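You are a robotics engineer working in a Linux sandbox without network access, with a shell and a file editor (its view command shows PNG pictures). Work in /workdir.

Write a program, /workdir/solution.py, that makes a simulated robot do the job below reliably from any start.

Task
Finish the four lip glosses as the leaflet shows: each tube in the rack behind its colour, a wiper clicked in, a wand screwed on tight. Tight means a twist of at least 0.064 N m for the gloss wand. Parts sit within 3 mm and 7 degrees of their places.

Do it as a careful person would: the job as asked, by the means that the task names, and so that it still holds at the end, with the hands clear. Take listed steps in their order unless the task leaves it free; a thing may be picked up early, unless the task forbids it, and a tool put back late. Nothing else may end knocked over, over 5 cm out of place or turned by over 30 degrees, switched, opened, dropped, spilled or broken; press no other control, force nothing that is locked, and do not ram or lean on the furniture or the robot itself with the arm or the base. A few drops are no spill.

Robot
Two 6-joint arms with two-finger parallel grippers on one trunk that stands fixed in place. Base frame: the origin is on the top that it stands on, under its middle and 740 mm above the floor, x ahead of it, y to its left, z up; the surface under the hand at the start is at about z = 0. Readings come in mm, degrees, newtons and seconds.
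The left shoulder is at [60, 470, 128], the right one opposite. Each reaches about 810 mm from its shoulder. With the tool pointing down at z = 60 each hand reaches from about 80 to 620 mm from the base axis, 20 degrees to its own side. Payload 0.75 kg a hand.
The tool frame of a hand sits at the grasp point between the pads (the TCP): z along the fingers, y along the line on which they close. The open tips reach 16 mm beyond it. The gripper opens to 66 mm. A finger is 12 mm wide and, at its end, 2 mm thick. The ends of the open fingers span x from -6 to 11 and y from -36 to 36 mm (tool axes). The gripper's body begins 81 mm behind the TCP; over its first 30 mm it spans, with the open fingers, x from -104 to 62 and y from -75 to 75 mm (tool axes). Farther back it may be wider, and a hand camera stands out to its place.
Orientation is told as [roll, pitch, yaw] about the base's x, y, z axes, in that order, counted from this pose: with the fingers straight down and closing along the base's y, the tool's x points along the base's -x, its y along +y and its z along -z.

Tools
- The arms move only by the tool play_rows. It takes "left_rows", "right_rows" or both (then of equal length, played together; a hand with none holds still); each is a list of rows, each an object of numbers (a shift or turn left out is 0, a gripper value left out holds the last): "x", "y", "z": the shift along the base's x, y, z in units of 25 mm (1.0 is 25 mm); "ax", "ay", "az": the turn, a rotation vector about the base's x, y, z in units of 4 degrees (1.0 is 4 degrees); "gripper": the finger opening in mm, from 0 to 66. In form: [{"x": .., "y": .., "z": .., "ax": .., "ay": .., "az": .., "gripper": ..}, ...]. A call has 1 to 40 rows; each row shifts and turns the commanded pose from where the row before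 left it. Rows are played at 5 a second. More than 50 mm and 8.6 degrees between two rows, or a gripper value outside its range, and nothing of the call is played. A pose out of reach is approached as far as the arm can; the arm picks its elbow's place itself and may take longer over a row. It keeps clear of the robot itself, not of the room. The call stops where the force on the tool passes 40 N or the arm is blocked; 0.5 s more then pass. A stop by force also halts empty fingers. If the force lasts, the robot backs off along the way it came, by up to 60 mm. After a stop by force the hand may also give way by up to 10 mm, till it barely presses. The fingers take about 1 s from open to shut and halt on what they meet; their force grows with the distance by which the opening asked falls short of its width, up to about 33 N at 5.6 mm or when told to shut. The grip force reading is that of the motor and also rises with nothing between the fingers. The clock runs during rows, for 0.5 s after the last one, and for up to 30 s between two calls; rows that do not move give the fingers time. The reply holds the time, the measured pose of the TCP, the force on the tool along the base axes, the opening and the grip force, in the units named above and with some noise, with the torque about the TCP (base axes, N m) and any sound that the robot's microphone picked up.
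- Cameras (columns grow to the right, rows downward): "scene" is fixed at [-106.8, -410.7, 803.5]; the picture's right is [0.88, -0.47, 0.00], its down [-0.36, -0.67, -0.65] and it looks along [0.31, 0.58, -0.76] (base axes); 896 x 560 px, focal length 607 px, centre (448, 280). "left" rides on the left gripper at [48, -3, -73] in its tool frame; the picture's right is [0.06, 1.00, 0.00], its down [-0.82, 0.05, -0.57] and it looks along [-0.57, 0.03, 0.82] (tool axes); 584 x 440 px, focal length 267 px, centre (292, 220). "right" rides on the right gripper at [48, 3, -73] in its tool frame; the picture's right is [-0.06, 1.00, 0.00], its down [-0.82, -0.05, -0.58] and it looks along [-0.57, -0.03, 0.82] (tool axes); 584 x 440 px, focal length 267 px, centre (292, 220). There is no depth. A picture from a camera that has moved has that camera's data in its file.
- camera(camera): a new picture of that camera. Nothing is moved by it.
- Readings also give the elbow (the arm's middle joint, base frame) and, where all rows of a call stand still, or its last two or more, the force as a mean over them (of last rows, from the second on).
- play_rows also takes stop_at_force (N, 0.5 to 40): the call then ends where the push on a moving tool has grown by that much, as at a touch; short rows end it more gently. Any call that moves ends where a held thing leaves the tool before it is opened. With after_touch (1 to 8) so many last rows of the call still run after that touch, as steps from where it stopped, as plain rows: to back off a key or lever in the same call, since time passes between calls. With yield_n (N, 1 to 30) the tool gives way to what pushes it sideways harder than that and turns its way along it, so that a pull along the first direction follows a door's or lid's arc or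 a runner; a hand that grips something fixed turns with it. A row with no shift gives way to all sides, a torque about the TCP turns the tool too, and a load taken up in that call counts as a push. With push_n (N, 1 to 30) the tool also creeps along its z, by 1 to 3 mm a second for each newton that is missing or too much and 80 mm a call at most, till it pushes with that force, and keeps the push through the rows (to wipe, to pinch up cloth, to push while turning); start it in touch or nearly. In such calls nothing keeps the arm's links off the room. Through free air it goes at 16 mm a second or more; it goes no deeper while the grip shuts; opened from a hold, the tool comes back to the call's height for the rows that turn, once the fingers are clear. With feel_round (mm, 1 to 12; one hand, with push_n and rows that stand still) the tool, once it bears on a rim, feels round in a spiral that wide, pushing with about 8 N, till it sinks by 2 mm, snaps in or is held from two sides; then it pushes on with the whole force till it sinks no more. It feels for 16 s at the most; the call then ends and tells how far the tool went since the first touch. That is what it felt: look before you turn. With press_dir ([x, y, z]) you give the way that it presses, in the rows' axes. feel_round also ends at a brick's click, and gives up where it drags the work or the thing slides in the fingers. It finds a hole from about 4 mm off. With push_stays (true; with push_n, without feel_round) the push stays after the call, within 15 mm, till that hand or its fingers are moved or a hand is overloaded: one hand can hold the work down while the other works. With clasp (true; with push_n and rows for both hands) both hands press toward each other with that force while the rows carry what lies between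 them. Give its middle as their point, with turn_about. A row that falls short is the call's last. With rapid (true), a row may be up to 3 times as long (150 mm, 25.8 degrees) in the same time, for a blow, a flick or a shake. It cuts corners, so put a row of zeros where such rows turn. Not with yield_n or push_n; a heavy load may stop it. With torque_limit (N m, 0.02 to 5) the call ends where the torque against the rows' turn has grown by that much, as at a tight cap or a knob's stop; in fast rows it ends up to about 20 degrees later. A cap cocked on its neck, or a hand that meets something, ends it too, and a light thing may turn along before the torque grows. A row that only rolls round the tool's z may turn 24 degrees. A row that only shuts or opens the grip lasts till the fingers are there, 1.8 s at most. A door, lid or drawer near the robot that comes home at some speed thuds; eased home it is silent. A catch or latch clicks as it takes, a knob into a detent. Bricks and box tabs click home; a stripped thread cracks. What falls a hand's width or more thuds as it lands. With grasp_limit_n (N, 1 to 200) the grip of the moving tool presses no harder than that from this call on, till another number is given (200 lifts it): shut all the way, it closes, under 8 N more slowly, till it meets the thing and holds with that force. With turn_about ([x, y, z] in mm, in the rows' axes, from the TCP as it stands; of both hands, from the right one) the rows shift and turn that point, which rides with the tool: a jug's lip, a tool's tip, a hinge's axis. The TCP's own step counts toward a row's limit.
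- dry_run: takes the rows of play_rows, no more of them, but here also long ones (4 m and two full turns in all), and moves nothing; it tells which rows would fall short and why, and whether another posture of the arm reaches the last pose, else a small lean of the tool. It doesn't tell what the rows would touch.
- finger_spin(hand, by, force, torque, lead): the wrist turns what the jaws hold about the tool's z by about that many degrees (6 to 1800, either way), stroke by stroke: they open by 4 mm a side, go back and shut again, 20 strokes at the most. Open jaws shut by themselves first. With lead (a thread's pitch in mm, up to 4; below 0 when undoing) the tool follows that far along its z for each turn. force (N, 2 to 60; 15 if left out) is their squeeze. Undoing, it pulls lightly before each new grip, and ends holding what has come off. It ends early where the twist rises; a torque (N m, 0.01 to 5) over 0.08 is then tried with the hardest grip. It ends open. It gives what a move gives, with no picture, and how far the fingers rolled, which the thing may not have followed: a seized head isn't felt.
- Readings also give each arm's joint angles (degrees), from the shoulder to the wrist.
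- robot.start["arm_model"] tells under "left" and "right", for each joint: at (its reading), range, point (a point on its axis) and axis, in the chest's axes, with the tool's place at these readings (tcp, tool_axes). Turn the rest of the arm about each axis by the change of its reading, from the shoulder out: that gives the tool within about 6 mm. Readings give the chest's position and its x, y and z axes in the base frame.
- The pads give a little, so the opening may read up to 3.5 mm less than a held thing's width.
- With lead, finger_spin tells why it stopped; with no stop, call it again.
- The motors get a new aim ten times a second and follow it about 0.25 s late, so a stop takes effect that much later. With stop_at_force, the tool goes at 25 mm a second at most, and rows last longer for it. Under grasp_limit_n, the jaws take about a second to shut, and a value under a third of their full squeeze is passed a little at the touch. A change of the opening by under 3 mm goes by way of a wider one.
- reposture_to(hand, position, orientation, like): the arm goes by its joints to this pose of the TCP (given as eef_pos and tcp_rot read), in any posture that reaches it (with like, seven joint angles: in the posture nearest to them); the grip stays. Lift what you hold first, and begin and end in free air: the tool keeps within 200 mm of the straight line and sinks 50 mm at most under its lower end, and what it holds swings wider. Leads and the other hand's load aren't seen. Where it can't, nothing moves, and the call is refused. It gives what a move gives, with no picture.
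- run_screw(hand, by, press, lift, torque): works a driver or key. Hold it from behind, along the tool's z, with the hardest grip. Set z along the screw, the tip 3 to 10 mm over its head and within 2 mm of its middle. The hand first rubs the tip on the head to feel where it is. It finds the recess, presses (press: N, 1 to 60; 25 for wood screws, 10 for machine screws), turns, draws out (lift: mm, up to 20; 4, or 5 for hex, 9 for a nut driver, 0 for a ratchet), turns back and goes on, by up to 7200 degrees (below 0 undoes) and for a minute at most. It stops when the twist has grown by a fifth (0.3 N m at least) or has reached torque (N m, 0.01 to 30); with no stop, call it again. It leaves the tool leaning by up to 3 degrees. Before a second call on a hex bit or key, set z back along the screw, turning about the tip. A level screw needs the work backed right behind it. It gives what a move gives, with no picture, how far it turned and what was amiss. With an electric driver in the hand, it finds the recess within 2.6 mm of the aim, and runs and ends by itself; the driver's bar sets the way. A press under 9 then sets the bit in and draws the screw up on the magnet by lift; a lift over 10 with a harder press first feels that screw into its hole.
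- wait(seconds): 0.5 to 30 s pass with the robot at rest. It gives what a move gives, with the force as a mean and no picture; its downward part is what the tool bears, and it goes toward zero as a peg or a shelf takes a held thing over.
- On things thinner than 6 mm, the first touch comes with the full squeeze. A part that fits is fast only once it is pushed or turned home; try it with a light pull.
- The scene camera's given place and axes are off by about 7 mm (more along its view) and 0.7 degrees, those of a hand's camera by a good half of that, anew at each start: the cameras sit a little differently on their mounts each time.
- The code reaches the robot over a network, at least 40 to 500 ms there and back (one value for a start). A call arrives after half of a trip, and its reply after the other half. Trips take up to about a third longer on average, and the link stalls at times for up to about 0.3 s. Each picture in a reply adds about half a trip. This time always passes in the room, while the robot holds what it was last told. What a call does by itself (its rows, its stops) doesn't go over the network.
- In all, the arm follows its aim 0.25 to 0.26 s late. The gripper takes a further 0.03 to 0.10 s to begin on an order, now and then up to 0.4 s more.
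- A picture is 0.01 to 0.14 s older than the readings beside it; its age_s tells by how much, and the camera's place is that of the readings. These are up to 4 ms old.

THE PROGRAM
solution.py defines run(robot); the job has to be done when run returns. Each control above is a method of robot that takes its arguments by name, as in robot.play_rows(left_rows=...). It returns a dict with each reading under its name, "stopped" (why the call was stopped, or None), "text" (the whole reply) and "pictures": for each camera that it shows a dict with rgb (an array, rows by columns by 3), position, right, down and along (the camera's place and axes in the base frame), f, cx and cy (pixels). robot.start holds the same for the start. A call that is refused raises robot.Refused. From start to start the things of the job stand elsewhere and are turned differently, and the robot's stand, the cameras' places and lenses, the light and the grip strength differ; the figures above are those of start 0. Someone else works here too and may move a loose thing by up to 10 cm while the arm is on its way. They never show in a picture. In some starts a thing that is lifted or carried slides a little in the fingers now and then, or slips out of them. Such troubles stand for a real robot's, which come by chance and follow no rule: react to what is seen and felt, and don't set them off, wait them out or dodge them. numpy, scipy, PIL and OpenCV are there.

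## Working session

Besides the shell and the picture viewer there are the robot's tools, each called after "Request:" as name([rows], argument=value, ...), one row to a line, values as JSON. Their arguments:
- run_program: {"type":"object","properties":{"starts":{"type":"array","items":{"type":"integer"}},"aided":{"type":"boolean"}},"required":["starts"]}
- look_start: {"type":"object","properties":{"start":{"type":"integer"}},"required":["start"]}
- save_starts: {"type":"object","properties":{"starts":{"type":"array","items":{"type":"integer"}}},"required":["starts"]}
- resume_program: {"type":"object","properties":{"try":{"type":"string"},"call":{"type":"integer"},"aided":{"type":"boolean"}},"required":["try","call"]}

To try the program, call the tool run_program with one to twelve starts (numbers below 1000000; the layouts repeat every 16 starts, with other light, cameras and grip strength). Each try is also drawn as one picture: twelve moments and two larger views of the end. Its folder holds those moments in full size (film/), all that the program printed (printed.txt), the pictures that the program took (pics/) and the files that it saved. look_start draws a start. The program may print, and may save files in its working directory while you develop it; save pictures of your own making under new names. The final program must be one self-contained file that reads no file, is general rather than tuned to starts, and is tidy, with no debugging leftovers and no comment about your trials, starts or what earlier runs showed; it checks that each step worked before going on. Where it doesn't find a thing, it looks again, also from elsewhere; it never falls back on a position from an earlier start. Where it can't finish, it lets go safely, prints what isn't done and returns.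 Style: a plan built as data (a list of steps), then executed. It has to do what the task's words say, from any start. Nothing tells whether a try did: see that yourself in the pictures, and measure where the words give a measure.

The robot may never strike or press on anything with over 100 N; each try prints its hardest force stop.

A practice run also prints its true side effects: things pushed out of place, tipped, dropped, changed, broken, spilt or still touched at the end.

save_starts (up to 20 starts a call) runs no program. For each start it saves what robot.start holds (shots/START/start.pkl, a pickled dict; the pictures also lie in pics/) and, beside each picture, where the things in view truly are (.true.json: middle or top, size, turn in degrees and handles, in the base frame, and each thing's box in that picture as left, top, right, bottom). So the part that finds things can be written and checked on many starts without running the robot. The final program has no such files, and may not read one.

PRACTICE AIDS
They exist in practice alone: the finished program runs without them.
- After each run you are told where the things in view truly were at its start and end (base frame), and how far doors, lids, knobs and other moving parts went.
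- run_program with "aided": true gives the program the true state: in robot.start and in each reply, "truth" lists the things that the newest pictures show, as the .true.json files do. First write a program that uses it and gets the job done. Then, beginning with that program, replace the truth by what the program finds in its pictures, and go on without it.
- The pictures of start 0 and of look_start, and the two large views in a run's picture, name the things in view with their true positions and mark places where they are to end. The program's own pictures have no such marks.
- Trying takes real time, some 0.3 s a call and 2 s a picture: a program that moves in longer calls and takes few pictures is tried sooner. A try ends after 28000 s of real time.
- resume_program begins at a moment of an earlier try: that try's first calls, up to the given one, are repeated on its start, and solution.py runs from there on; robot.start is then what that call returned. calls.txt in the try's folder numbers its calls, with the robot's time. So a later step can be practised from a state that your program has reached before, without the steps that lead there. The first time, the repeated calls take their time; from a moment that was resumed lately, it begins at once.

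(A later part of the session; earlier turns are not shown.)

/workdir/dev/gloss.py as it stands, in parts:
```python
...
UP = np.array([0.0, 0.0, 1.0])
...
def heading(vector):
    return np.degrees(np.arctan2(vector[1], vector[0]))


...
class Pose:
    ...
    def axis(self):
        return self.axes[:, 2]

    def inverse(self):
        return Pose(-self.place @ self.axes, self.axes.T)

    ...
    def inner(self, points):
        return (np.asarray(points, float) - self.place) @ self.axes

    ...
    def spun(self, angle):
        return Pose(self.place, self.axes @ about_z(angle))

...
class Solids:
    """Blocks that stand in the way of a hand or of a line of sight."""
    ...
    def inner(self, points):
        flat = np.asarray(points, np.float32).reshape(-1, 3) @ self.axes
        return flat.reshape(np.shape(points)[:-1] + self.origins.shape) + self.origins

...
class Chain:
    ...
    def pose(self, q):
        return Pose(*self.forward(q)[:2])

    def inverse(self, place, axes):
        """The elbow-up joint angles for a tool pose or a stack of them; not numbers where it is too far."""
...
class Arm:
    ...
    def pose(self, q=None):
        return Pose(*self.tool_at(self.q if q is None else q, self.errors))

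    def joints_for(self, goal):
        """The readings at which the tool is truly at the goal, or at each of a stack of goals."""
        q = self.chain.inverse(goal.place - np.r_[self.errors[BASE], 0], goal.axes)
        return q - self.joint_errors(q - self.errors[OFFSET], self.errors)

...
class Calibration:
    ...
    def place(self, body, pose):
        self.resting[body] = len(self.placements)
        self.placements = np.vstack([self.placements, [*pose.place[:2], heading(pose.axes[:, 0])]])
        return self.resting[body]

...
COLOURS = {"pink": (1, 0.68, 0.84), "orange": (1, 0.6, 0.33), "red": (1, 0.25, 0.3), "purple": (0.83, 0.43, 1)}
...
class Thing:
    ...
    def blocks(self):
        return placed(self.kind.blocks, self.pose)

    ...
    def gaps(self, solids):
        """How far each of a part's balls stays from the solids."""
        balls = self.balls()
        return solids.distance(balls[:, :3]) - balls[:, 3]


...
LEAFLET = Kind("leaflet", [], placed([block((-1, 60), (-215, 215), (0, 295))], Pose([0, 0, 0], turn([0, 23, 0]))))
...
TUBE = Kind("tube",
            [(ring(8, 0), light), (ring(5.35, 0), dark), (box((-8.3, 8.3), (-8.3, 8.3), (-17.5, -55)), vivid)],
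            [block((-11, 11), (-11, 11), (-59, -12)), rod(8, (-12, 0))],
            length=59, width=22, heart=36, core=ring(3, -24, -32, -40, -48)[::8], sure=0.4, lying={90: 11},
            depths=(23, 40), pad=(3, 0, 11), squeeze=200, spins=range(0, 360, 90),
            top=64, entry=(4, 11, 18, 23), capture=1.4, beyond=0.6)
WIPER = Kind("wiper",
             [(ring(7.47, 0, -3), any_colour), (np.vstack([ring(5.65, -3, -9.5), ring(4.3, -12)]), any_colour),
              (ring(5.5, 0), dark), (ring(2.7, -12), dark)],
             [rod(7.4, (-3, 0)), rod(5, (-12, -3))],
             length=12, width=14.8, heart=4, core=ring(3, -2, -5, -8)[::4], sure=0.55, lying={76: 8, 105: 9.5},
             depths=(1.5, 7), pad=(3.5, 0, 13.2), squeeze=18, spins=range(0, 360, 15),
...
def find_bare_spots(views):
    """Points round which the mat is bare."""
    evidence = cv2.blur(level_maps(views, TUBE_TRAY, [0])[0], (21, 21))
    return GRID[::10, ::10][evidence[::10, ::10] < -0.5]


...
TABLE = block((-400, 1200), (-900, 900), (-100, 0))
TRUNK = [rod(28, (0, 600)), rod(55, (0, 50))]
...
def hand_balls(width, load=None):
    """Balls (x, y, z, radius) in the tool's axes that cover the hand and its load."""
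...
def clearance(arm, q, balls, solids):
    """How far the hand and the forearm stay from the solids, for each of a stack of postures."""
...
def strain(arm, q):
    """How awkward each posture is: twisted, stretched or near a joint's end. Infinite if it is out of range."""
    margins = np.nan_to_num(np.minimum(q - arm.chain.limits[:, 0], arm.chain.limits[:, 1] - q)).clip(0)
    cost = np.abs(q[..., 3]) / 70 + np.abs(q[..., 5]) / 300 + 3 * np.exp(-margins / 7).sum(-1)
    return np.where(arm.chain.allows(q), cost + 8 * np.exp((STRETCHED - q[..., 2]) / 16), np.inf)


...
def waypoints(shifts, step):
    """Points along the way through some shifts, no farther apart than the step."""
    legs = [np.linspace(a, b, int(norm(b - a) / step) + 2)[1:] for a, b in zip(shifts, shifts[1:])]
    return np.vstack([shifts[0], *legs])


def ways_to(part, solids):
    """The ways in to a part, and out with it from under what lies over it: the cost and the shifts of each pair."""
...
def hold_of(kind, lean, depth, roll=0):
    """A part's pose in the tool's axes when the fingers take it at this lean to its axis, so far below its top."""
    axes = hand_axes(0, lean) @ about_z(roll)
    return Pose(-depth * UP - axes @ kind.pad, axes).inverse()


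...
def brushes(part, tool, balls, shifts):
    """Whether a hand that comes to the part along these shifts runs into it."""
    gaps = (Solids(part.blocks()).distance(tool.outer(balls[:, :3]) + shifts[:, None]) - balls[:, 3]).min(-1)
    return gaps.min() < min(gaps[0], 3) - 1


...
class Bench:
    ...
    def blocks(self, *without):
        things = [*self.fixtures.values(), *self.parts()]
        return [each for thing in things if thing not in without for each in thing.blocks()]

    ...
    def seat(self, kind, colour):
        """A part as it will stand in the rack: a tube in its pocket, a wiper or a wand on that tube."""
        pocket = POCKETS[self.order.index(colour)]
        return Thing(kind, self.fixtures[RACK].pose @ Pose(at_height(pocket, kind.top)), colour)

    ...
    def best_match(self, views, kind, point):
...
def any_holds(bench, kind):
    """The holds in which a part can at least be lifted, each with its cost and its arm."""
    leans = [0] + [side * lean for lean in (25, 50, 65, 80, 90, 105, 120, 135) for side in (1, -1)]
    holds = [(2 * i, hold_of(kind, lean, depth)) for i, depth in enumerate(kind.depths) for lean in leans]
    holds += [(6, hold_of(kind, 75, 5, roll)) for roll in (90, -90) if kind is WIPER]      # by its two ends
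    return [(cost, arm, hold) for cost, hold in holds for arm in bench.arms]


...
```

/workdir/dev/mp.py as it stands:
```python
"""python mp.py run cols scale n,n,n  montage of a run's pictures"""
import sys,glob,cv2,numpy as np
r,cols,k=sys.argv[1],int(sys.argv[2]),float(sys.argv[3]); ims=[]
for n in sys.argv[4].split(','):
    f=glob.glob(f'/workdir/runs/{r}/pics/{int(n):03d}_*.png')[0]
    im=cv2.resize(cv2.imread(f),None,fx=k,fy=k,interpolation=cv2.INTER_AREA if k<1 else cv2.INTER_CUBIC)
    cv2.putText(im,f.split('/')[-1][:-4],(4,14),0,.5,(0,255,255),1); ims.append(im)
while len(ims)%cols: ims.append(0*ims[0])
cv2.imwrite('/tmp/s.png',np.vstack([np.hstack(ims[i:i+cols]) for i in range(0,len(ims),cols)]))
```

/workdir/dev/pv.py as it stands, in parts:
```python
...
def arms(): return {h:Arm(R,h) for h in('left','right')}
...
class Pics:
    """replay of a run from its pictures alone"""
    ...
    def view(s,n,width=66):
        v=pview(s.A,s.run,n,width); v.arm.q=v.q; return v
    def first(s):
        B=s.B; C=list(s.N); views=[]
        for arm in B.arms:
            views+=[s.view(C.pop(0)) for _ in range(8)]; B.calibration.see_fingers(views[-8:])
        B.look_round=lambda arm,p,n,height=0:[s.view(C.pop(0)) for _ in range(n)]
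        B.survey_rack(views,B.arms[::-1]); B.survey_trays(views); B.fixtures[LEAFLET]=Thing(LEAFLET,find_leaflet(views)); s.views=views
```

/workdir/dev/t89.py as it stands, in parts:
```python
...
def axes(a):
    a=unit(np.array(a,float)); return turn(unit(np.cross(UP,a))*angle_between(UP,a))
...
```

```bash
cd /workdir; sed -n 1546,1980p solution.py
```

```text
    """The cost and the spin with which a held part is best lowered into this pose."""
    return best_spin(arm, part, hold, [[0 * UP, part.kind.entry[-1] * UP]], part.kind.width + 10, solids)


def seat_holds(bench, seat):
    """The holds in which a part can be brought to the seat, each with its cost and its arm."""
    solids = bench.solids(*bench.column(seat.colour))
    holds = {lean: hold_of(seat.kind, lean, seat.kind.depths[0]) for lean in (0, 10, 20, 30, 40, 50, 55)}
    return [(lean / 10 + spin_at(arm, seat, hold, solids)[0], arm, hold)
            for lean, hold in holds.items() for arm in bench.arms]


def any_holds(bench, kind):
    """The holds in which a part can at least be lifted, each with its cost and its arm."""
    leans = [0] + [side * lean for lean in (25, 50, 65, 80, 90, 105, 120, 135) for side in (1, -1)]
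    holds = [(2 * i, hold_of(kind, lean, depth)) for i, depth in enumerate(kind.depths) for lean in leans]
    holds += [(6, hold_of(kind, 75, 5, roll)) for roll in (90, -90) if kind is WIPER]      # by its two ends
    return [(cost, arm, hold) for cost, hold in holds for arm in bench.arms]


def manner(arm, hold):
    return arm, *hold.place.round(1)


def best_grasp(bench, parts, holds):
    """The easiest way to take one of the parts in one of the holds."""
    best, plays = Grasp(np.inf, *[None] * 6), ((0, 11), (2.5, 6))
    for part in parts:
        solids = bench.solids(part)
        choices = itertools.product(ways_to(part, solids), sorted(holds, key=by_cost), plays)
        for (draw, ways), (onward, arm, hold), (narrow, play) in choices:
            least = draw + onward + narrow + 4 * bench.fumbles[manner(arm, hold)]
            if least < best.cost:
                opening = girth(part.kind, hold) + play
                cost, spin = best_spin(arm, part, hold, ways, opening, solids)
                best = min(best, Grasp(least + cost, arm, part, hold, spin, ways, opening), key=by_cost)
    return best


def refit(bench, view, part, slack):
    """Bring a part's place up to date from one picture. Its height and its tilt are known better than that."""
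    level = np.abs(part.pose.axes[2]) < 0.7
    spread = [*np.where(level, slack, 0.6), *np.where(level | (not part.stray), 0, 3)]
    found, score = match([view], part.kind, near_guesses(part.pose, slack), spread, bench.solids(part))
    if part.kind is WIPER:
        score *= tint_agrees([view], found)      # a bare neck has much the same outline
    if score < part.kind.sure - 0.1 or norm(found.pose.place - part.pose.place) > 3 * slack:
        part.stray = True
        raise Trouble(f"the {part.kind.name} is not where it was seen")
    part.pose = found.pose


def take(bench, grasp):
    """Find the part again, close the fingers on it and lift it clear."""
    _, arm, part, hold, spin, ways, opening = grasp
    kind, balls, shifts = part.kind, hand_balls(opening), ways[0]

    def tool(shift):
        return (part.pose.spun(spin) @ hold.inverse()).shifted(shift)

    above = raised(tool(shifts[-1]), hand_balls(OPEN))
    refit(bench, bench.look_from_near(arm, above, part.landmarks(), 15, [part]), part, 4)
    lowest = raised(tool(shifts[-1]), balls, part.balls()[:, 2:].sum(1).max() + 10)
    nears = [lowest.shifted(UP * height) for height in (0, 8, 16, 28, 44)]
    near = nears[np.minimum(clearance(arm, arm.joints_for(stack(nears)), balls, bench.solids()), 7).argmax()]
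    bench.travel(arm, near, opening)
    refit(bench, arm.look(), part, 2)
    arm.settle(tool(shifts[-1] + UP * (near.place - tool(shifts[-1]).place)[2]), kind.pad, 1.5, 3, 2.5)
    bench.fumbles[manner(arm, hold)] += 1
    part.stray = True
    for shift in shifts[::-1]:
        glide(arm, tool(shift), kind.pad, 16)
    width, load = arm.grip(0, kind.squeeze), Thing(kind, hold, part.colour)
    if not spans(width, load):
        arm.grip(opening)
        raise Trouble(f"the fingers shut to {width:.1f} mm, not on the {kind.name}")
    bench.fumbles[manner(arm, hold)] -= 1
    origin, arm.load = arm.pose(), load
    bench.loose.remove(part)
    for shift in ways[-1][1:]:
        arm.go(origin.shifted(shift), 8)
    rise(arm, step=12)


def check_load(view):
    """Measure how the part lies in the fingers: it may have slid along itself, or swung round the pads."""
    load, kind, fits = view.arm.load, view.arm.load.kind, []
    for angle, slide in itertools.product((-12, -6, 0, 6, 12), (0.06, 0.03, 0, -0.03, -0.07, -0.13, -0.2)):
        swing = Pose(kind.pad, turn([0, angle, 0])) @ Pose(kind.pad).inverse()
        guess = view.tool @ swing @ load.pose @ Pose(UP * kind.length * slide)
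        pose, score = fit([view], kind.shape, guess, [2, 0.7, 2, 1, 4, 1.5 * (kind is TUBE)])
        hold = view.tool.inverse() @ pose
        aside = norm((hold.inner(kind.pad) - load.pose.inner(kind.pad))[:2])
        fits.append((hold, score, score - angle_between(hold.axis, load.pose.axis) / 200 - aside / 50))
    hold, score, _ = max(fits, key=by_score)
    if score < 0.2 or not spans(view.width, load):
        raise Trouble(f"the {kind.name} is not in the fingers")
    load.pose = hold


def see_rack(bench, view):
    """The rack's pose as one picture has it, or None. The bench follows suit."""
    rack, load, found = bench.fixtures[RACK], view.arm.load, find_rack(view, bench.order)
    screens = Solids(bench.blocks(rack) + (placed(load.blocks(), view.tool) if load else []))
    guesses = [rack.pose] + ([found[0]] if found and norm(found[0].place - rack.pose.place) > 6 else [])
    for guess in guesses:
        pose, score = fit([view], RACK.shape, guess, [3, 3, 1.5, 0.3, 0.3, 1.5], (8, 5, 3, 2), screens)
        dots = pose.outer(DOTS)
        shown = view.shows(view.pixels(dots)) & ~screens.hide(view.camera.place, dots)
        right = np.array([dot_colour(view, dot) for dot in dots]) == bench.order
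        if score > 0.55 and (right & shown).sum() > shown.sum() / 2:
            bench.set_rack(Pose(at_height(pose.place, 0), about_z(heading(pose.axes[:, 0]))))
            return pose
    return None


def seat_for_load(bench, arm, colour):
    """The pose that the held part is to have in the rack."""
    seat = bench.seat(arm.load.kind, colour)
    spin = spin_at(arm, seat, arm.load.pose, bench.solids(*bench.column(colour)))[1]
    if spin is None:
        raise Trouble(f"the {colour} pocket is out of this grasp's reach")
    return seat.pose.spun(spin)


def find_seat(bench, arm, colour):
    """With the part held high, look for the rack, which may have been moved: ahead first, then to all sides."""
    misses = 0
    for _ in range(8):
        before, tool = bench.fixtures[RACK].pose, seat_for_load(bench, arm, colour) @ arm.load.pose.inverse()
        tool = Pose(tool.place, straightened(tool.axes, 20 if misses else 35))
        above = raised(tool, hand_balls(arm.width, arm.load), CLEAR + 30 * bool(misses))
        points = np.vstack(bench.dots() + DOT[::8, None]) + 70 * (misses > 1) * about_z(90 * misses)[0]
        view = bench.look_from_near(arm, above, points, 45)
        check_load(view)
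        misses = 0 if see_rack(bench, view) else misses + 1
        if not misses and not bench.rack_moved(before):
            return
    raise Trouble("the rack is not where it was seen")


def see_seat(bench, arm, colour):
    """Look at the part and at the opening that takes it in one picture. Gives the part's pose there, or None."""
    seat, below, before = seat_for_load(bench, arm, colour), bench.column(colour)[-1:], bench.fixtures[RACK].pose
    nearest = bench.dots()[norm(bench.dots() - seat.place).argsort()[:3]]
    points = below[0].pose.outer(ring(11, 0)[::4]) if below else np.vstack(nearest + DOT[::8, None])
    hover = seat.shifted(UP * (arm.load.kind.entry[-1] + (23 if below else 43))) @ arm.load.pose.inverse()
    view = bench.look_from_near(arm, hover, points, 22, below)
    check_load(view)
    rack = see_rack(bench, view)
    if bench.rack_moved(before) or not (rack or below):
        return None
    if rack:
        seat = rack @ before.inverse() @ seat
    for part in below:
        upright = bench.seat(part.kind, colour).pose.shifted(UP * (rack.place[2] if rack else 0))
        guesses = near_guesses(upright, 2.5) + near_guesses(upright, 5)      # a tube can lean in its pocket
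        screens = Solids(bench.blocks(part) + placed(arm.load.blocks(), view.tool))
        found, score = match([view], part.kind, guesses, [2, 2, 0.5, 1, 1, 0], screens, (5, 3, 2))
        if score < part.kind.sure - 0.05:
            return None
        seat = Pose(at_height(found.pose.place, seat.place[2]), seat.axes)
    return seat


def aim_at_seat(bench, arm, colour):
    for _ in range(3):
        seat = see_seat(bench, arm, colour)
        if seat:
            return seat
        find_seat(bench, arm, colour)
    raise Trouble(f"the {colour} seat does not show from close by")


def let_in(bench, arm, seat):
    """Lower the load into its seat, step by step, until something holds it up. Tells whether it went in."""
    kind, snaps = arm.load.kind, arm.snaps
    mouth = seat.shifted(UP * (kind.entry[-1] - 1)) @ arm.load.pose.inverse()
    bench.travel(arm, mouth.shifted(UP * 13))
    glide(arm, mouth.shifted(UP * 3), arm.load.tip(), 5)
    for start, depth in zip((0, *kind.entry), kind.entry):
        goals = [mouth.shifted(-UP * each) for each in np.linspace(start, depth, 4)[1:]]
        arm.follow(arm.joints_for(stack(goals)), touching=True)
        reached = mouth.place[2] - arm.pose().place[2]
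        if reached < depth - min(4, kind.entry[-1] / 3) or arm.snaps > snaps:
            break
    below_fingers = kind.length + arm.load.pose.inner(finger(arm.width, 1, 0))[:, 2].min()
    return reached > min(below_fingers, kind.entry[-1]) / 2 or arm.snaps > snaps


def put(bench, arm, aim, attempts=len(RETRIES)):
    """Let the load into the pose that `aim` finds for it. Where it jams, look again and try a little aside."""
    kind = arm.load.kind
    for attempt, (ahead, aside) in enumerate(RETRIES[:attempts]):
        if attempt:
            arm.go(arm.pose().shifted(UP * 25), 8)
        if let_in(bench, arm, aim() @ Pose([ahead * kind.capture - kind.beyond, aside * kind.capture, 0])):
            return
    raise Trouble(f"the {kind.name} does not go into its place")


def release(arm):
    """Open the fingers and leave upward. Gives the part as it was let go."""
    part, arm.load = Thing(arm.load.kind, arm.pose() @ arm.load.pose, arm.load.colour), None
    arm.grip(part.kind.width + 10)
    rise(arm, 30, 14)
    return part


def rests(bench, kind, near):
    """Poses in which a part can be left near a point: on bare spots of the mat, or a wand in its stand."""
    spots = bench.bare[Solids(TRUNK + bench.blocks()).distance(bench.bare) > 55]
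    spots = spots[norm(spots - near).argsort()[:16:2]]
    poses = [Pose(at_height(spot + axes[:, 2] * kind.length / 2, top), axes)
             for tilt, top in kind.lying.items() for spot in spots for axes in tilted_axes(tilt)]
    if kind is not WAND:
        return poses + [Pose(at_height(spot, kind.length)) for spot in spots]
    return poses + [slot for slot in bench.slots(kind)
                    if all(norm(part.pose.place - slot.place) > 30 for part in bench.loose)]


def at_rest(kind, pose):
    """The pose into which a part sinks that is let go in this one."""
    tilt, top = min(kind.lying.items())
    lying = Pose(at_height(pose.place, top), about_z(heading(pose.axis)) @ turn([0, tilt, 0]))
    return lying if pose.axis[2] < 0 else pose


def set_down(bench, arm, holds):
    """Bring the load to rest where it is easiest to take it again in one of the holds."""
    kind, solids, best = arm.load.kind, bench.solids(), (np.inf, None)
    for pose in rests(bench, kind, (arm.pose().place + bench.fixtures[RACK].pose.place) / 2):
        cost, spin = spin_at(arm, Thing(kind, pose), arm.load.pose, solids)
        if cost < best[0]:
            again = best_grasp(bench, [Thing(kind, at_rest(kind, pose))], holds).cost
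            best = min(best, (cost + min(again, 50), pose.spun(spin)), key=by_cost)
    if best[1] is None:
        raise Trouble(f"there is no place to set the {kind.name} down")

    def aim():
        bench.travel(arm, raised(best[1] @ arm.load.pose.inverse(), hand_balls(arm.width, arm.load)))
        check_load(arm.look())
        return best[1]

    put(bench, arm, aim, len(RETRIES) if best[1].place[2] > kind.length + 1 else 1)      # a hole may be missed


def let_go(bench, arm, holds):
    """Set the load down if it is still in the fingers. Either way, note where to look for it."""
    kind = arm.load.kind
    try:
        if spans(arm.grip(0, kind.squeeze), arm.load):
            set_down(bench, arm, holds)
    finally:
        lost = not spans(arm.width, arm.load)
        part = release(arm)
        while lost and bench.solids().distance(part.heart()) > 8:
            part.pose = part.pose.shifted(-4 * UP)
        part.stray = True
        bench.loose.append(part)


def choose_grasp(bench, seat, holds):
    """The best way to take a part for the seat. Strays go first, while the rack has room.

    A part that lies too awkwardly is first moved to a better place.
    """
    def at_hand(strays_only):
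        parts = [part for part in bench.loose if part.kind is seat.kind and part.colour in (None, seat.colour)]
        if not parts:
            raise Trouble(f"no {seat.kind.name} for the {seat.colour} gloss is in the pictures")
        return [part for part in parts if part.stray or not strays_only]

    for strays_only, bearable in ((True, EASY), (False, np.inf)):
        grasp = best_grasp(bench, at_hand(strays_only), holds)
        if grasp.cost > EASY:
            aside = best_grasp(bench, at_hand(strays_only), any_holds(bench, seat.kind))
            if aside.cost < min(bearable, grasp.cost - DETOUR - min(holds, key=by_cost)[0]):
                with_part(bench, aside, holds, None)
                bench.examine(seat.kind, bench.loose.pop().heart())
                grasp = best_grasp(bench, at_hand(strays_only), holds)
        if grasp.cost <= EASY:
            break
    if grasp.part is None:
        raise Trouble(f"no hand can bring a {seat.kind.name} to the {seat.colour} pocket")
    return grasp


def with_part(bench, grasp, holds, colour):
    """Take a part and seat it in this colour's column. Without a colour, or after trouble, set it down."""
    arm = grasp.arm
    try:
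        take(bench, grasp)
        if colour:
            find_seat(bench, arm, colour)
            put(bench, arm, lambda: aim_at_seat(bench, arm, colour))
            bench.mounted[grasp.part.kind, colour] = bench.seat(grasp.part.kind, colour)
            release(arm)
    finally:
        if arm.load:
            let_go(bench, arm, holds)


def mount(bench, kind, colour):
    """Bring a part of this kind to its seat in the column of this colour, and see that it stands there."""
    seat = bench.seat(kind, colour)
    for part in bench.loose:
        if part.kind is kind and norm(part.pose.place - seat.pose.place) < 6.5 and part.pose.axis[2] > 0.95:
            bench.loose.remove(part)
            bench.mounted[kind, colour] = seat
            return
    holds = seat_holds(bench, seat)
    grasp = choose_grasp(bench, seat, holds)
    arm, snaps = grasp.arm, grasp.arm.snaps
    with_part(bench, grasp, holds, colour)
    part = bench.mounted[kind, colour]
    part.fast = kind is WIPER and arm.snaps > snaps
    view = bench.look_from_near(arm, arm.pose(), part.pose.outer(ring(9, 0)[::4]), 22, bench.column(colour))
    refit(bench, view, part, 2.5)
    part.pose = bench.seat(kind, colour).pose


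# ---------------------------------------------------------------- clicking and screwing

PITCH, THREAD = 2.75, 720.0      # the wand's thread: mm a turn, and degrees in all
CAP_OPENING = 32.0


def look_over(bench, arm, part, above):
    """From about this tool pose, make sure that the rack stands where it did, and find the part on it."""
    before, points = bench.fixtures[RACK].pose, np.vstack([part.pose.outer(ring(9, 0)[::2]), bench.dots()])
    view = bench.look_from_near(arm, above, points, 15, bench.column(part.colour))
    seen = see_rack(bench, view) or any([see_rack(bench, each) for each in bench.look_round(arm, bench.dots(), 2)])
    if not seen or bench.rack_moved(before):
        raise Trouble("the rack is not where it was seen")
    refit(bench, view, part, 2.5)


def click(bench, kind, colour):
    """Press the wiper into the tube's neck with the fingertips, until it snaps."""
    wiper, solids = bench.mounted[kind, colour], bench.solids(*bench.column(colour))
    hold = Pose([3.5, 0, 16], FINGERS_DOWN)
    plans = [(*best_spin(arm, wiper, hold, [[0 * UP]], 6, solids), arm) for arm in bench.arms]
    _, spin, arm = min(plans, key=lambda plan: plan[0] + 2 * (plan[2] in bench.parked))
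    if spin is None:
        raise Trouble(f"no hand reaches the {colour} wiper from above")
    look_over(bench, arm, wiper, raised(wiper.pose.spun(spin) @ hold.inverse(), hand_balls(OPEN)))
    goal, snaps = wiper.pose.spun(spin) @ hold.inverse(), arm.snaps
    bench.travel(arm, goal.shifted(UP * 14), 6)
    glide(arm, goal.shifted(UP * 4), hold.place, 6)
    for depth in range(4, 35, 6):
        goals = [goal.shifted(-UP * each) for each in (depth - 3, depth, depth)]
        if arm.play(arm.joints_for(stack(goals)), touching=True) or arm.snaps > snaps:
            break
    rise(arm, 30, 10)
    bench.presses[colour] += 1
    wiper.fast = arm.snaps > snaps or bench.presses[colour] > 2      # found in its seat after each full press
    if not wiper.fast:
        wiper.stray = True
        raise Trouble(f"the {colour} wiper did not snap in")


def over_cap(arm, top, roll):
    """The posture with the pads round a cap whose top is there, and the wrist rolled clockwise by so much."""
    return np.r_[arm.joints_for(Pose(top - UP * 6, FINGERS_DOWN))[:5], arm.chain.sense * roll]


def free_rolls(bench, arm, wand):
    """The longest run of wrist rolls over the cap that keeps the hand clear: its cost, the arm, and its ends."""
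    rolls = np.arange(-140, 141, 10)
    q = np.array([over_cap(arm, wand.pose.place - UP * 5, roll) for roll in rolls])
    free = clearance(arm, q, hand_balls(CAP_OPENING), bench.solids(*bench.column(wand.colour))) > 6
    runs = np.split(rolls, np.flatnonzero(np.diff(free)) + 1)[int(not free[0])::2]
    first, last = max(runs, key=len, default=rolls[:1])[[0, -1]]
    return strain(arm, q).min() + (600 / (last - first) if last - first >= 40 else np.inf), arm, first, last


def tighten(bench, kind, colour):
    """Screw the wand down stroke by stroke, and draw it tight against the end of its thread."""
    wand, turned = bench.mounted[kind, colour], bench.turned
    cost, arm, first, last = min((free_rolls(bench, arm, wand) for arm in bench.arms), key=by_cost)
    if np.isinf(cost):
        raise Trouble(f"no hand has room to turn the {colour} wand")
    look_over(bench, arm, wand, raised(arm.pose(over_cap(arm, wand.pose.place, first)), hand_balls(OPEN), CLEAR + 10))
    top, budget = at_height(wand.pose.place, kind.top), turned[colour] + 1.5 * THREAD

    def roll():
        return arm.chain.sense * arm.q[5]

    def posture(at, further=0.0):
        return over_cap(arm, top - UP * PITCH * np.clip(turned[colour] + further, 0, THREAD) / 360, at)

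    def twist(by, step, limit):
        """Turn the cap, and tell whether the twist grew by the limit."""
        start = roll()
        path = np.linspace(arm.q, posture(start + by, by), int(abs(by) / step) + 2)[1:]
        stopped = arm.play(path, torque_limit=limit)
        turned[colour] += roll() - start
        return bool(stopped)

    def stroke():
        """Turn on as far as the wrist has room. Tells whether the cap stood firm against twice the twist asked."""
        while last - roll() > 12:
            if twist(min(100, last - roll()), 8 if turned[colour] < THREAD - 140 else 5, 0.06) and last - roll() > 12:
                before = turned[colour]
                if twist(min(24, last - roll()), 1.5, 0.13) and turned[colour] - before < 10:
                    return True
        return False

    bench.travel(arm, arm.pose(posture(first)).shifted(UP * 34), CAP_OPENING)
    arm.settle(arm.pose(posture(first)).shifted(UP * 32), (0, 0, 11), 1.5, 3, 2.5)
    glide(arm, arm.pose(posture(first)), (0, 0, 11), 16)
    try:
        while turned[colour] < budget:
            if abs(arm.grip(0) - kind.width) > 3:
                raise Trouble(f"the fingers do not hold the {colour} cap")
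            if stroke():
                wand.fast = turned[colour] > THREAD - 60
                if turned[colour] < THREAD / 2:
                    twist(first - roll(), 5, 0.3)      # a cap that went on askew is undone
                break
            arm.grip(CAP_OPENING)
            arm.follow(arm.sweep(arm.q, posture(first)))
            arm.settle(arm.pose(posture(first)), (0, 0, 11), 1, 1.5, 3, 3)
    finally:
        arm.grip(CAP_OPENING)
        rise(arm, 30, 14)
    if not wand.fast:
        raise Trouble(f"the {colour} wand is not tight after {turned[colour]:.0f} degrees")


# ---------------------------------------------------------------- the plan

Step = collections.namedtuple("Step", "text action kind colour")
```

```bash
cd /workdir/dev; cat t91.py; cat pv.py; cat build.py; cat ed.py
```

```text
from pv import *
import time
P=Pics('028_start172'); P.first(); B=P.B; L=B.fixtures[LEAFLET]; B.bare=find_bare_spots(P.views)
for c in COLOURS:
    for k in (TUBE,)+((WIPER,) if c!='purple' else ()): B.mounted[k,c]=B.seat(k,c)
holds=seat_holds(B,B.seat(WIPER,'purple'))
for ns in ((446,448,450),(549,551,553)):
    B.loose=[]; B.fixtures[LEAFLET]=L
    part,s=B.best_match([P.view(n) for n in ns],WIPER,np.array([455,109,7.])); part.stray=True; B.loose=[part]; print(part.pose.place,part.pose.axis,s)
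    for gx in (-3,-2,-1,0,2):
        B.fixtures[LEAFLET]=Thing(LEAFLET,L.pose@Pose([gx,0,0])); g=best_grasp(B,[part],any_holds(B,WIPER))
        if g.part is None: print(' ',gx,'none'); continue
        tool=part.pose.spun(g.spin)@g.hold.inverse(); print(' ',gx,'%.1f'%g.cost,g.arm.name,'tool axis',tool.axis,'close',tool.axes[:,1],'hold',g.hold.place,g.hold.axis,g.opening,len(g.ways))
        if gx==0:
            best=min((spin_at(g.arm,Thing(WIPER,p),g.hold,B.solids())[0],i) for i,p in enumerate(rests(B,WIPER,np.array([350,60,0.])))); print('    rest',best)
            for n in (556,558):
                q=Thing(WIPER,part.pose); q.stray=True; B.loose=[q]
                try: refit(B,P.view(n,66 if n==556 else 26),q,4 if n==556 else 2); print('    refit',n,q.pose.place,q.pose.axis)
                except Trouble as t: print('    refit',n,t)
                B.loose=[part]
"""views from a run's saved pictures (no calibration)"""
import json,glob,pickle
from rp import *
START=pickle.load(open(sorted(glob.glob('/workdir/shots/*/start.pkl'))[0],'rb'))
class R: start=START
def arms(): return {h:Arm(R,h) for h in('left','right')}
def pic(run,n):
    f=glob.glob(f'/workdir/runs/{run}/pics/{n:03d}_*.png')[0]; p=json.load(open(f[:-3]+'json')); p['rgb']=cv2.imread(f)[...,::-1].copy(); return f[:-4].split('_')[-1],p
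def pview(A,run,n,width=66):
    h,p=pic(run,n); a=A[h]; a.width=width; t=a.tool_in(p); v=View(a,a.chain.inverse(t.place-a.picture_bias,t.axes),p); v.n=n; return v
def warm(A,run):
    for f in sorted(glob.glob(f'/workdir/runs/{run}/pics/*.png'))[3:60]:
        if 'scene' not in f: pview(A,run,int(f.split('/')[-1].split('_')[0]))
class Pics:
    """replay of a run from its pictures alone"""
    def __init__(s,run):
        s.run=run; R.start=pickle.load(open('/workdir/shots/%s/start.pkl'%run.split('start')[1],'rb')); s.B=Bench(R); s.A={a.name:a for a in s.B.arms}
        s.N=[n for n in sorted(int(f.split('/')[-1].split('_')[0]) for f in glob.glob(f'/workdir/runs/{run}/pics/*.png')) if n]
    def view(s,n,width=66):
        v=pview(s.A,s.run,n,width); v.arm.q=v.q; return v
    def first(s):
        B=s.B; C=list(s.N); views=[]
        for arm in B.arms:
            views+=[s.view(C.pop(0)) for _ in range(8)]; B.calibration.see_fingers(views[-8:])
        B.look_round=lambda arm,p,n,height=0:[s.view(C.pop(0)) for _ in range(n)]
        B.survey_rack(views,B.arms[::-1]); B.survey_trays(views); B.fixtures[LEAFLET]=Thing(LEAFLET,find_leaflet(views)); s.views=views
import glob,sys
def source():
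    return '\n\n'.join(open(f).read() for f in sorted(glob.glob('/workdir/src/*.py')))
if __name__=='__main__':
    s=source(); open('/workdir/dev/gloss.py','w').write(s)
    if len(sys.argv)>1:
        t='' if sys.argv[1]=='final' else '\n\n'+open('/workdir/dev/rec.py').read()+'\n\n'+open(sys.argv[1]).read()
        open('/workdir/solution.py','w').write(s+t)
    compile(s,'gloss','exec'); print(len(s.split('\n')),'lines')
def sub(f,a,b,n=1):
    p='/workdir/'+(f if '/' in f else 'src/'+f); s=open(p).read(); assert s.count(a)==n,(f,a,s.count(a)); open(p,'w').write(s.replace(a,b))
def between(f,a,b,new):
    p='/workdir/'+(f if '/' in f else 'src/'+f); s=open(p).read(); i=s.index(a); j=s.index(b,i) if b else len(s); open(p,'w').write(s[:i]+new+s[j:])
```

```bash
cd /workdir/dev; export OMP_NUM_THREADS=1; python build.py; cat > t92.py <<'EOF'
from pv import *
import pickle
P=Pics('028_start172'); P.first(); B=P.B; L=B.fixtures[LEAFLET]; B.bare=find_bare_spots(P.views)
print('leaflet',L.pose.place,heading(L.pose.axes[:,0]))
for c in COLOURS:
    for k in (TUBE,)+((WIPER,) if c!='purple' else ()): B.mounted[k,c]=B.seat(k,c)
part,s=B.best_match([P.view(n) for n in (446,448,450)],WIPER,np.array([455,109,7.])); part.stray=True; B.loose=[part]
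print(part.pose.place,part.pose.axis,s,'in leaflet frame',L.pose.inner(part.pose.place),part.pose.axis@L.pose.axes)
solids=B.solids(part)
leaf=Solids(L.blocks()); table=Solids([TABLE]); rest=Solids([*TRUNK,*B.blocks(part,L)])
print('gaps leaflet',part.gaps(leaf).min(),'table',part.gaps(table).min())
print('ways',[(round(c,1),len(w)) for c,w in ways_to(part,solids)])
rows=[]
for onward,arm,hold in any_holds(B,WIPER):
    for spin in WIPER.spins:
        tool=part.pose.spun(spin)@hold.inverse()
        if tool.axis[2]>-0.2: continue
        q=arm.joints_for(tool)
        st=strain(arm,q)
        if not np.isfinite(st): continue
        balls=hand_balls(WIPER.width+6)
        g=[float(clearance(arm,q,balls,s)) for s in (leaf,table,rest)]
        rows.append((min(g),g,arm.name,spin,hold.place.round(1),tool.axis.round(2),tool.axes[:,1].round(2),float(st),brushes(part,tool,balls,waypoints([0*UP,41*UP],7))))
rows.sort(key=lambda r:-r[0])
for r in rows[:15]: print('%.1f'%r[0],np.round(r[1],1),*r[2:])
EOF
timeout 300 python t92.py; python mp.py 028_start172 3 1.0 446,448,450,549,551,553
```

```text
2028 lines
leaflet [460.05 -65.91   0.  ] -3.0000000000000004
[463.08 108.88   4.82] [ 0.67 -0.05 -0.74] 0.8466452847594779 in leaflet frame [ -6.13 174.7    4.82] [ 0.67 -0.01 -0.74]
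gaps leaflet 3.92547607421875 table 0.46722412109375
ways [(np.float64(0.0), 1)]
-2.6 [-2.6 -1.4  0.7] left 120 [ 8.4  0.  18.1] [ 0.21 -0.66 -0.73] [ 0.64 -0.47  0.61] 2.3592962243064535 True
-7.6 [-7.6 -5.5 -2.7] left 120 [ 4.6  0.  14.3] [ 0.21 -0.66 -0.73] [ 0.64 -0.47  0.61] 2.3940103773595274 True
-8.9 [-8.9 -6.5  7.2] right 255 [ 8.4  0.  18.1] [ 0.35  0.64 -0.68] [-0.72 -0.29 -0.63] 2.886592014444035 True
-11.4 [-10.7 -11.4   0.8] left 300 [-1.4  0.  18.1] [ 0.21 -0.66 -0.73] [-0.64  0.47 -0.61] 1.51251446454136 True
-13.0 [-13.   -0.   17.9] left 135 [ 8.4  0.  18.1] [ 0.1  -0.55 -0.83] [ 0.52 -0.68  0.51] 1.340333662321369 True
-13.1 [-13.1  -4.1  14.2] left 135 [ 4.6  0.  14.3] [ 0.1  -0.55 -0.83] [ 0.52 -0.68  0.51] 1.3548098902968506 True
-13.8 [-13.8 -10.5   8.7] right 255 [ 4.6  0.  14.3] [ 0.35  0.64 -0.68] [-0.72 -0.29 -0.63] 2.9750195665104133 True
-15.7 [-15.7 -15.5   0.2] left 300 [ 2.4  0.  14.3] [ 0.21 -0.66 -0.73] [-0.64  0.47 -0.61] 1.5147880823950333 True
-16.2 [-16.2  -0.6  10.3] right 240 [ 8.4  0.  18.1] [ 0.22  0.57 -0.79] [-0.65 -0.53 -0.55] 3.582942702798447 True
-18.2 [-18.2 -10.9   4.2] left 120 [ 9.6  0.  16.7] [ 0.01 -0.79 -0.62] [ 0.64 -0.47  0.61] 3.0521942026429425 True
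-19.3 [-19.3  -0.8  20.4] left 135 [ 9.6  0.  16.7] [-0.12 -0.65 -0.75] [ 0.52 -0.68  0.51] 1.6514149006944674 True
-21.0 [-21.    1.7  31.9] left 150 [ 8.4  0.  18.1] [ 0.02 -0.4  -0.91] [ 0.36 -0.85  0.38] 1.0678270396857878 False
-21.2 [-21.2  -4.7  11.6] right 240 [ 4.6  0.  14.3] [ 0.22  0.57 -0.79] [-0.65 -0.53 -0.55] 3.868534650170094 True
-22.6 [-22.6   1.   21.6] left 225 [ 8.4  0.  18.1] [ 0.11  0.45 -0.89] [-0.53 -0.73 -0.44] 7.235072034702121 False
-23.1 [-23.1 -15.    1.5] left 120 [ 4.8  0.  14. ] [ 0.01 -0.79 -0.62] [ 0.64 -0.47  0.61] 3.091144204124196 True
```

View /tmp/s.png

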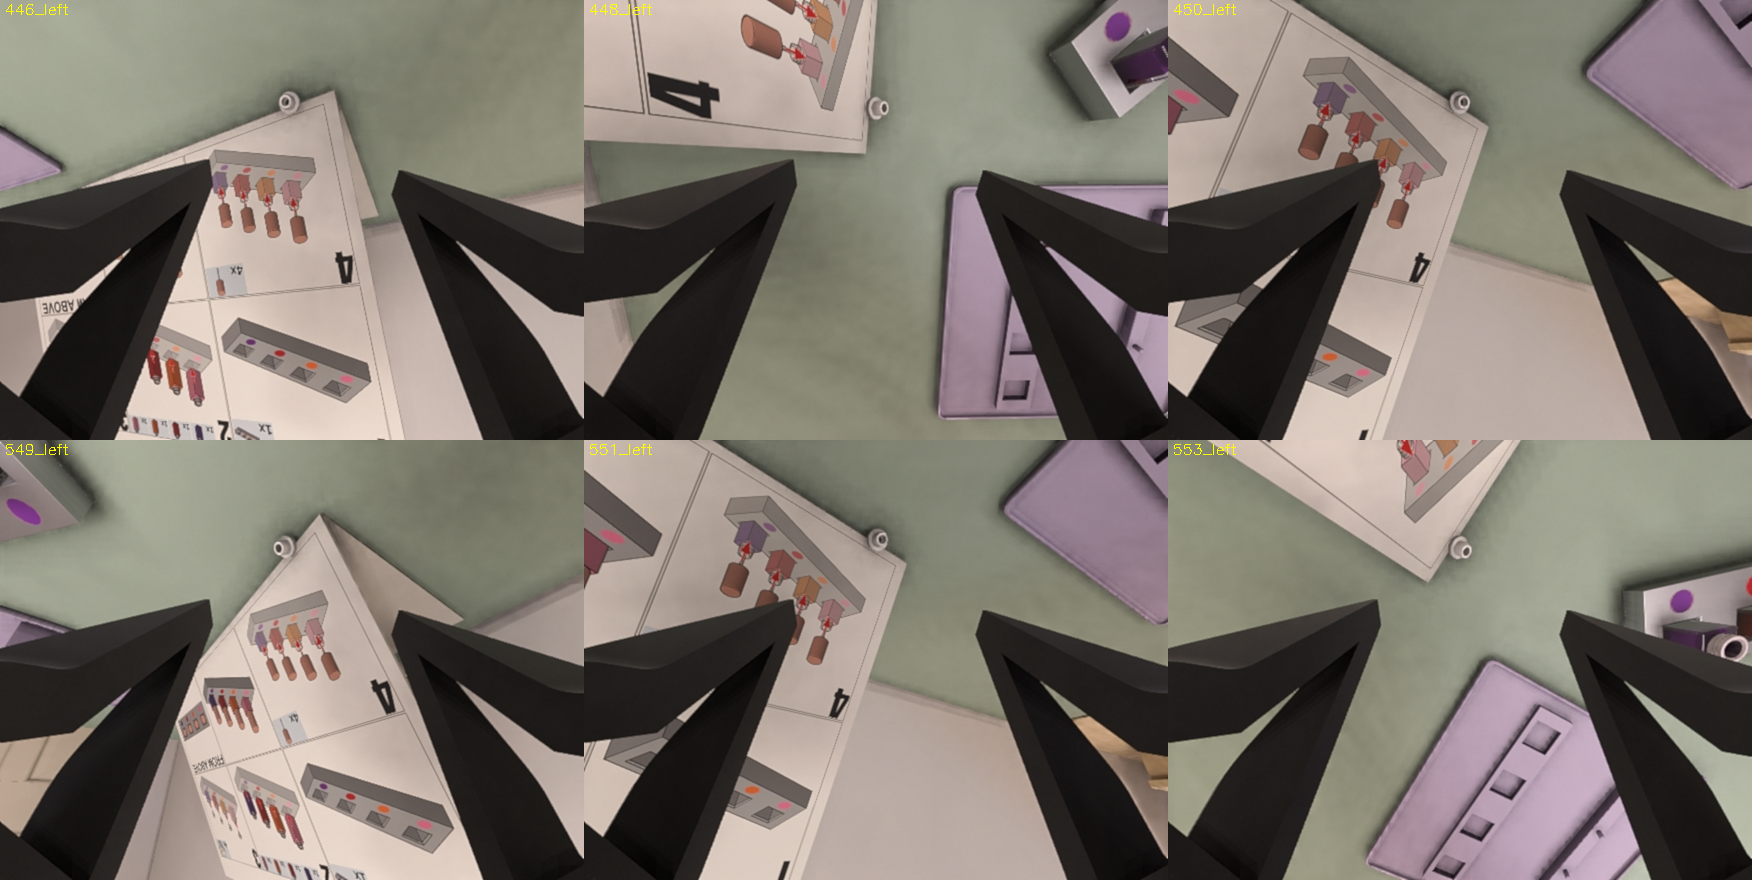

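```bash
cd /workdir/dev; export OMP_NUM_THREADS=1; cat >> t92.py <<'EOF'
print()
for i,lean in enumerate([s*l for l in (65,80,90,105,120,135,150) for s in (1,-1)]):
  for depth in (1.5,7):
    hold=hold_of(WIPER,lean,depth)
    for arm in B.arms:
      for spin in WIPER.spins:
        tool=part.pose.spun(spin)@hold.inverse()
        if tool.axis[2]>-0.2 or abs(tool.axes[2,1])>0.1: continue
        q=arm.joints_for(tool); balls=hand_balls(WIPER.width+6)
        g=[float(clearance(arm,q,balls,s)) for s in (leaf,table,rest)]
        print(lean,depth,arm.name,spin,tool.axis.round(2),'q',q.round(0),'strain %.1f'%strain(arm,q),np.round(g,1),brushes(part,tool,balls,waypoints([0*UP,41*UP],7)))
print(B.arms[0].chain.limits)
EOF
timeout 300 python t92.py | tail -70
```

```text
65 1.5 left 0 [-0.96 -0.01 -0.3 ] q [ 31.  nan  nan 149. 107. 178.] strain inf [-inf -inf -inf] False
65 1.5 right 0 [-0.96 -0.01 -0.3 ] q [  43.   nan   nan  137.  106. -175.] strain inf [-inf -inf -inf] False
65 7 left 0 [-0.96 -0.01 -0.3 ] q [ 31.  nan  nan 149. 107. 178.] strain inf [-inf -inf -inf] False
65 7 right 0 [-0.96 -0.01 -0.3 ] q [  44.   nan   nan  137.  106. -175.] strain inf [-inf -inf -inf] False
-65 1.5 left 180 [-0.96 -0.01 -0.3 ] q [ 31.  nan  nan 149. 107.  -2.] strain inf [-inf -inf -inf] False
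-65 1.5 right 180 [-0.96 -0.01 -0.3 ] q [ 44.  nan  nan 137. 106.   5.] strain inf [-inf -inf -inf] False
-65 7 left 180 [-0.96 -0.01 -0.3 ] q [ 31.  nan  nan 149. 107.  -2.] strain inf [-inf -inf -inf] False
-65 7 right 180 [-0.96 -0.01 -0.3 ] q [ 44.  nan  nan 137. 106.   5.] strain inf [-inf -inf -inf] False
80 1.5 left 0 [-0.85 -0.02 -0.53] q [ 32.  nan  nan 147. 122. 177.] strain inf [-inf -inf -inf] False
80 1.5 right 0 [-0.85 -0.02 -0.53] q [  45.   nan   nan  137.  121. -175.] strain inf [-inf -inf -inf] False
80 7 left 0 [-0.85 -0.02 -0.53] q [ 32.  nan  nan 147. 122. 177.] strain inf [-inf -inf -inf] False
80 7 right 0 [-0.85 -0.02 -0.53] q [  45.   nan   nan  137.  121. -175.] strain inf [-inf -inf -inf] False
-80 1.5 left 180 [-0.85 -0.02 -0.53] q [ 32.  nan  nan 147. 122.  -3.] strain inf [-inf -inf -inf] False
-80 1.5 right 180 [-0.85 -0.02 -0.53] q [ 45.  nan  nan 137. 121.   5.] strain inf [-inf -inf -inf] False
-80 7 left 180 [-0.85 -0.02 -0.53] q [ 32.  nan  nan 147. 122.  -3.] strain inf [-inf -inf -inf] False
-80 7 right 180 [-0.85 -0.02 -0.53] q [ 45.  nan  nan 137. 121.   5.] strain inf [-inf -inf -inf] False
90 1.5 left 0 [-0.74 -0.03 -0.67] q [ 32.  nan  nan 145. 132. 177.] strain inf [-inf -inf -inf] False
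90 1.5 right 0 [-0.74 -0.03 -0.67] q [  46.   nan   nan  137.  131. -174.] strain inf [-inf -inf -inf] False
90 7 left 0 [-0.74 -0.03 -0.67] q [ 33.  nan  nan 145. 132. 177.] strain inf [-inf -inf -inf] False
90 7 right 0 [-0.74 -0.03 -0.67] q [  46.   nan   nan  137.  131. -174.] strain inf [-inf -inf -inf] False
-90 1.5 left 180 [-0.74 -0.03 -0.67] q [ 33.  nan  nan 145. 132.  -3.] strain inf [-inf -inf -inf] False
-90 1.5 right 180 [-0.74 -0.03 -0.67] q [ 46.  nan  nan 137. 131.   6.] strain inf [-inf -inf -inf] False
-90 7 left 180 [-0.74 -0.03 -0.67] q [ 33.  nan  nan 145. 132.  -3.] strain inf [-inf -inf -inf] False
-90 7 right 180 [-0.74 -0.03 -0.67] q [ 46.  nan  nan 136. 131.   6.] strain inf [-inf -inf -inf] False
105 1.5 left 0 [-0.54 -0.04 -0.84] q [ 34.  nan  nan 141. 147. 175.] strain inf [-inf -inf -inf] False
105 1.5 right 0 [-0.54 -0.04 -0.84] q [  48.   nan   nan  137.  146. -173.] strain inf [-inf -inf -inf] False
105 7 left 0 [-0.54 -0.04 -0.84] q [ 34.  nan  nan 141. 147. 175.] strain inf [-inf -inf -inf] False
105 7 right 0 [-0.54 -0.04 -0.84] q [  48.   nan   nan  136.  146. -173.] strain inf [-inf -inf -inf] False
-105 1.5 left 180 [-0.54 -0.04 -0.84] q [ 35.  nan  nan 141. 147.  -5.] strain inf [-inf -inf -inf] False
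-105 1.5 right 180 [-0.54 -0.04 -0.84] q [ 49.  nan  nan 136. 146.   7.] strain inf [-inf -inf -inf] False
-105 7 left 180 [-0.54 -0.04 -0.84] q [ 35.  nan  nan 141. 147.  -5.] strain inf [-inf -inf -inf] False
-105 7 right 180 [-0.54 -0.04 -0.84] q [ 49.  nan  nan 136. 146.   7.] strain inf [-inf -inf -inf] False
120 1.5 left 0 [-0.31 -0.05 -0.95] q [37. 59. 35. 13. 97. 37.] strain 5.5 [-37.1   0.7  70.8] False
120 1.5 right 0 [-0.31 -0.05 -0.95] q [  51.   nan   nan  139.  161. -168.] strain inf [-inf -inf -inf] False
120 7 left 0 [-0.31 -0.05 -0.95] q [37. 58. 37. 13. 97. 37.] strain 4.8 [-38.4   4.8  68.4] False
120 7 right 0 [-0.31 -0.05 -0.95] q [  51.   nan   nan  138.  161. -168.] strain inf [-inf -inf -inf] False
-120 1.5 left 180 [-0.31 -0.05 -0.95] q [  37.   57.   39.   13.   96. -143.] strain 4.7 [-38.4   0.8  68.7] False
-120 1.5 right 180 [-0.31 -0.05 -0.95] q [ 52.  nan  nan 138. 161.  12.] strain inf [-inf -inf -inf] False
-120 7 left 180 [-0.31 -0.05 -0.95] q [  37.   55.   41.   13.   95. -143.] strain 4.2 [-38.3   4.8  66.7] False
-120 7 right 180 [-0.31 -0.05 -0.95] q [ 52.  nan  nan 138. 161.  12.] strain inf [-inf -inf -inf] False
135 1.5 left 0 [-0.05 -0.05 -1.  ] q [40. 45. 60.  4. 74. 39.] strain 1.2 [-35.2   1.9  66. ] False
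135 1.5 right 0 [-0.05 -0.05 -1.  ] q [  55.   nan   nan  174.  175. -129.] strain inf [-inf -inf -inf] False
135 7 left 0 [-0.05 -0.05 -1.  ] q [40. 44. 61.  4. 74. 40.] strain 1.1 [-38.1   5.9  64.4] False
135 7 right 0 [-0.05 -0.05 -1.  ] q [  55.   nan   nan  174.  175. -129.] strain inf [-inf -inf -inf] False
-135 1.5 left 180 [-0.05 -0.05 -1.  ] q [  41.   44.   62.    4.   73. -140.] strain 1.4 [-33.4   1.9  57.7] False
-135 1.5 right 180 [-0.05 -0.05 -1.  ] q [ 55.  nan  nan 174. 175.  51.] strain inf [-inf -inf -inf] False
-135 7 left 180 [-0.05 -0.05 -1.  ] q [  41.   43.   63.    4.   73. -140.] strain 1.4 [-28.4   5.9  60.6] False
-135 7 right 180 [-0.05 -0.05 -1.  ] q [ 55.  nan  nan 174. 175.  51.] strain inf [-inf -inf -inf] False
150 1.5 left 0 [ 0.21 -0.06 -0.98] q [44. 37. 76. -8. 55. 49.] strain 0.6 [-29.    1.1  57.9] False
150 1.5 left 180 [ 0.95 -0.03 -0.3 ] q [  61.   41.  105. -106.   58.  -30.] strain 1.8 [  4.2 -57.7 -22.2] False
150 1.5 right 0 [ 0.21 -0.06 -0.98] q [ 58.  nan  nan -73. 167. -13.] strain inf [-inf -inf -inf] False
150 1.5 right 180 [ 0.95 -0.03 -0.3 ] q [ 71.  nan  nan -72. 107. 178.] strain inf [-inf -inf -inf] False
150 7 left 0 [ 0.21 -0.06 -0.98] q [45. 36. 77. -8. 55. 49.] strain 0.6 [-24.    5.2  57.5] False
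150 7 left 180 [ 0.95 -0.03 -0.3 ] q [  61.   40.  106. -106.   58.  -30.] strain 1.7 [  9.  -57.5 -25.3] False
150 7 right 0 [ 0.21 -0.06 -0.98] q [ 59.  nan  nan -73. 167. -13.] strain inf [-inf -inf -inf] False
150 7 right 180 [ 0.95 -0.03 -0.3 ] q [ 71.  nan  nan -72. 107. 178.] strain inf [-inf -inf -inf] False
-150 1.5 left 0 [ 0.95 -0.03 -0.3 ] q [  61.   40.  105. -106.   58.  149.] strain 2.3 [  4.2 -40.4 -25.2] False
-150 1.5 left 180 [ 0.21 -0.06 -0.98] q [  45.   36.   78.   -8.   54. -131.] strain 0.9 [-7.3  1.1 35.4] False
-150 1.5 right 0 [ 0.95 -0.03 -0.3 ] q [ 71.  nan  nan -72. 107.  -2.] strain inf [-inf -inf -inf] False
-150 1.5 right 180 [ 0.21 -0.06 -0.98] q [ 59.  nan  nan -73. 167. 167.] strain inf [-inf -inf -inf] False
-150 7 left 0 [ 0.95 -0.03 -0.3 ] q [  61.   39.  106. -105.   58.  149.] strain 2.3 [  9.1 -36.3 -22.1] False
-150 7 left 180 [ 0.21 -0.06 -0.98] q [  45.   35.   79.   -8.   55. -130.] strain 0.9 [-2.3  5.2 34.1] False
-150 7 right 0 [ 0.95 -0.03 -0.3 ] q [ 71.  nan  nan -72. 107.  -2.] strain inf [-inf -inf -inf] False
-150 7 right 180 [ 0.21 -0.06 -0.98] q [ 59.  nan  nan -73. 167. 167.] strain inf [-inf -inf -inf] False
[[-171.  171.]
 [-100.   66.]
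 [   6.  158.]
 [-150.  150.]
 [  15.  122.]
 [-171.  171.]]
```

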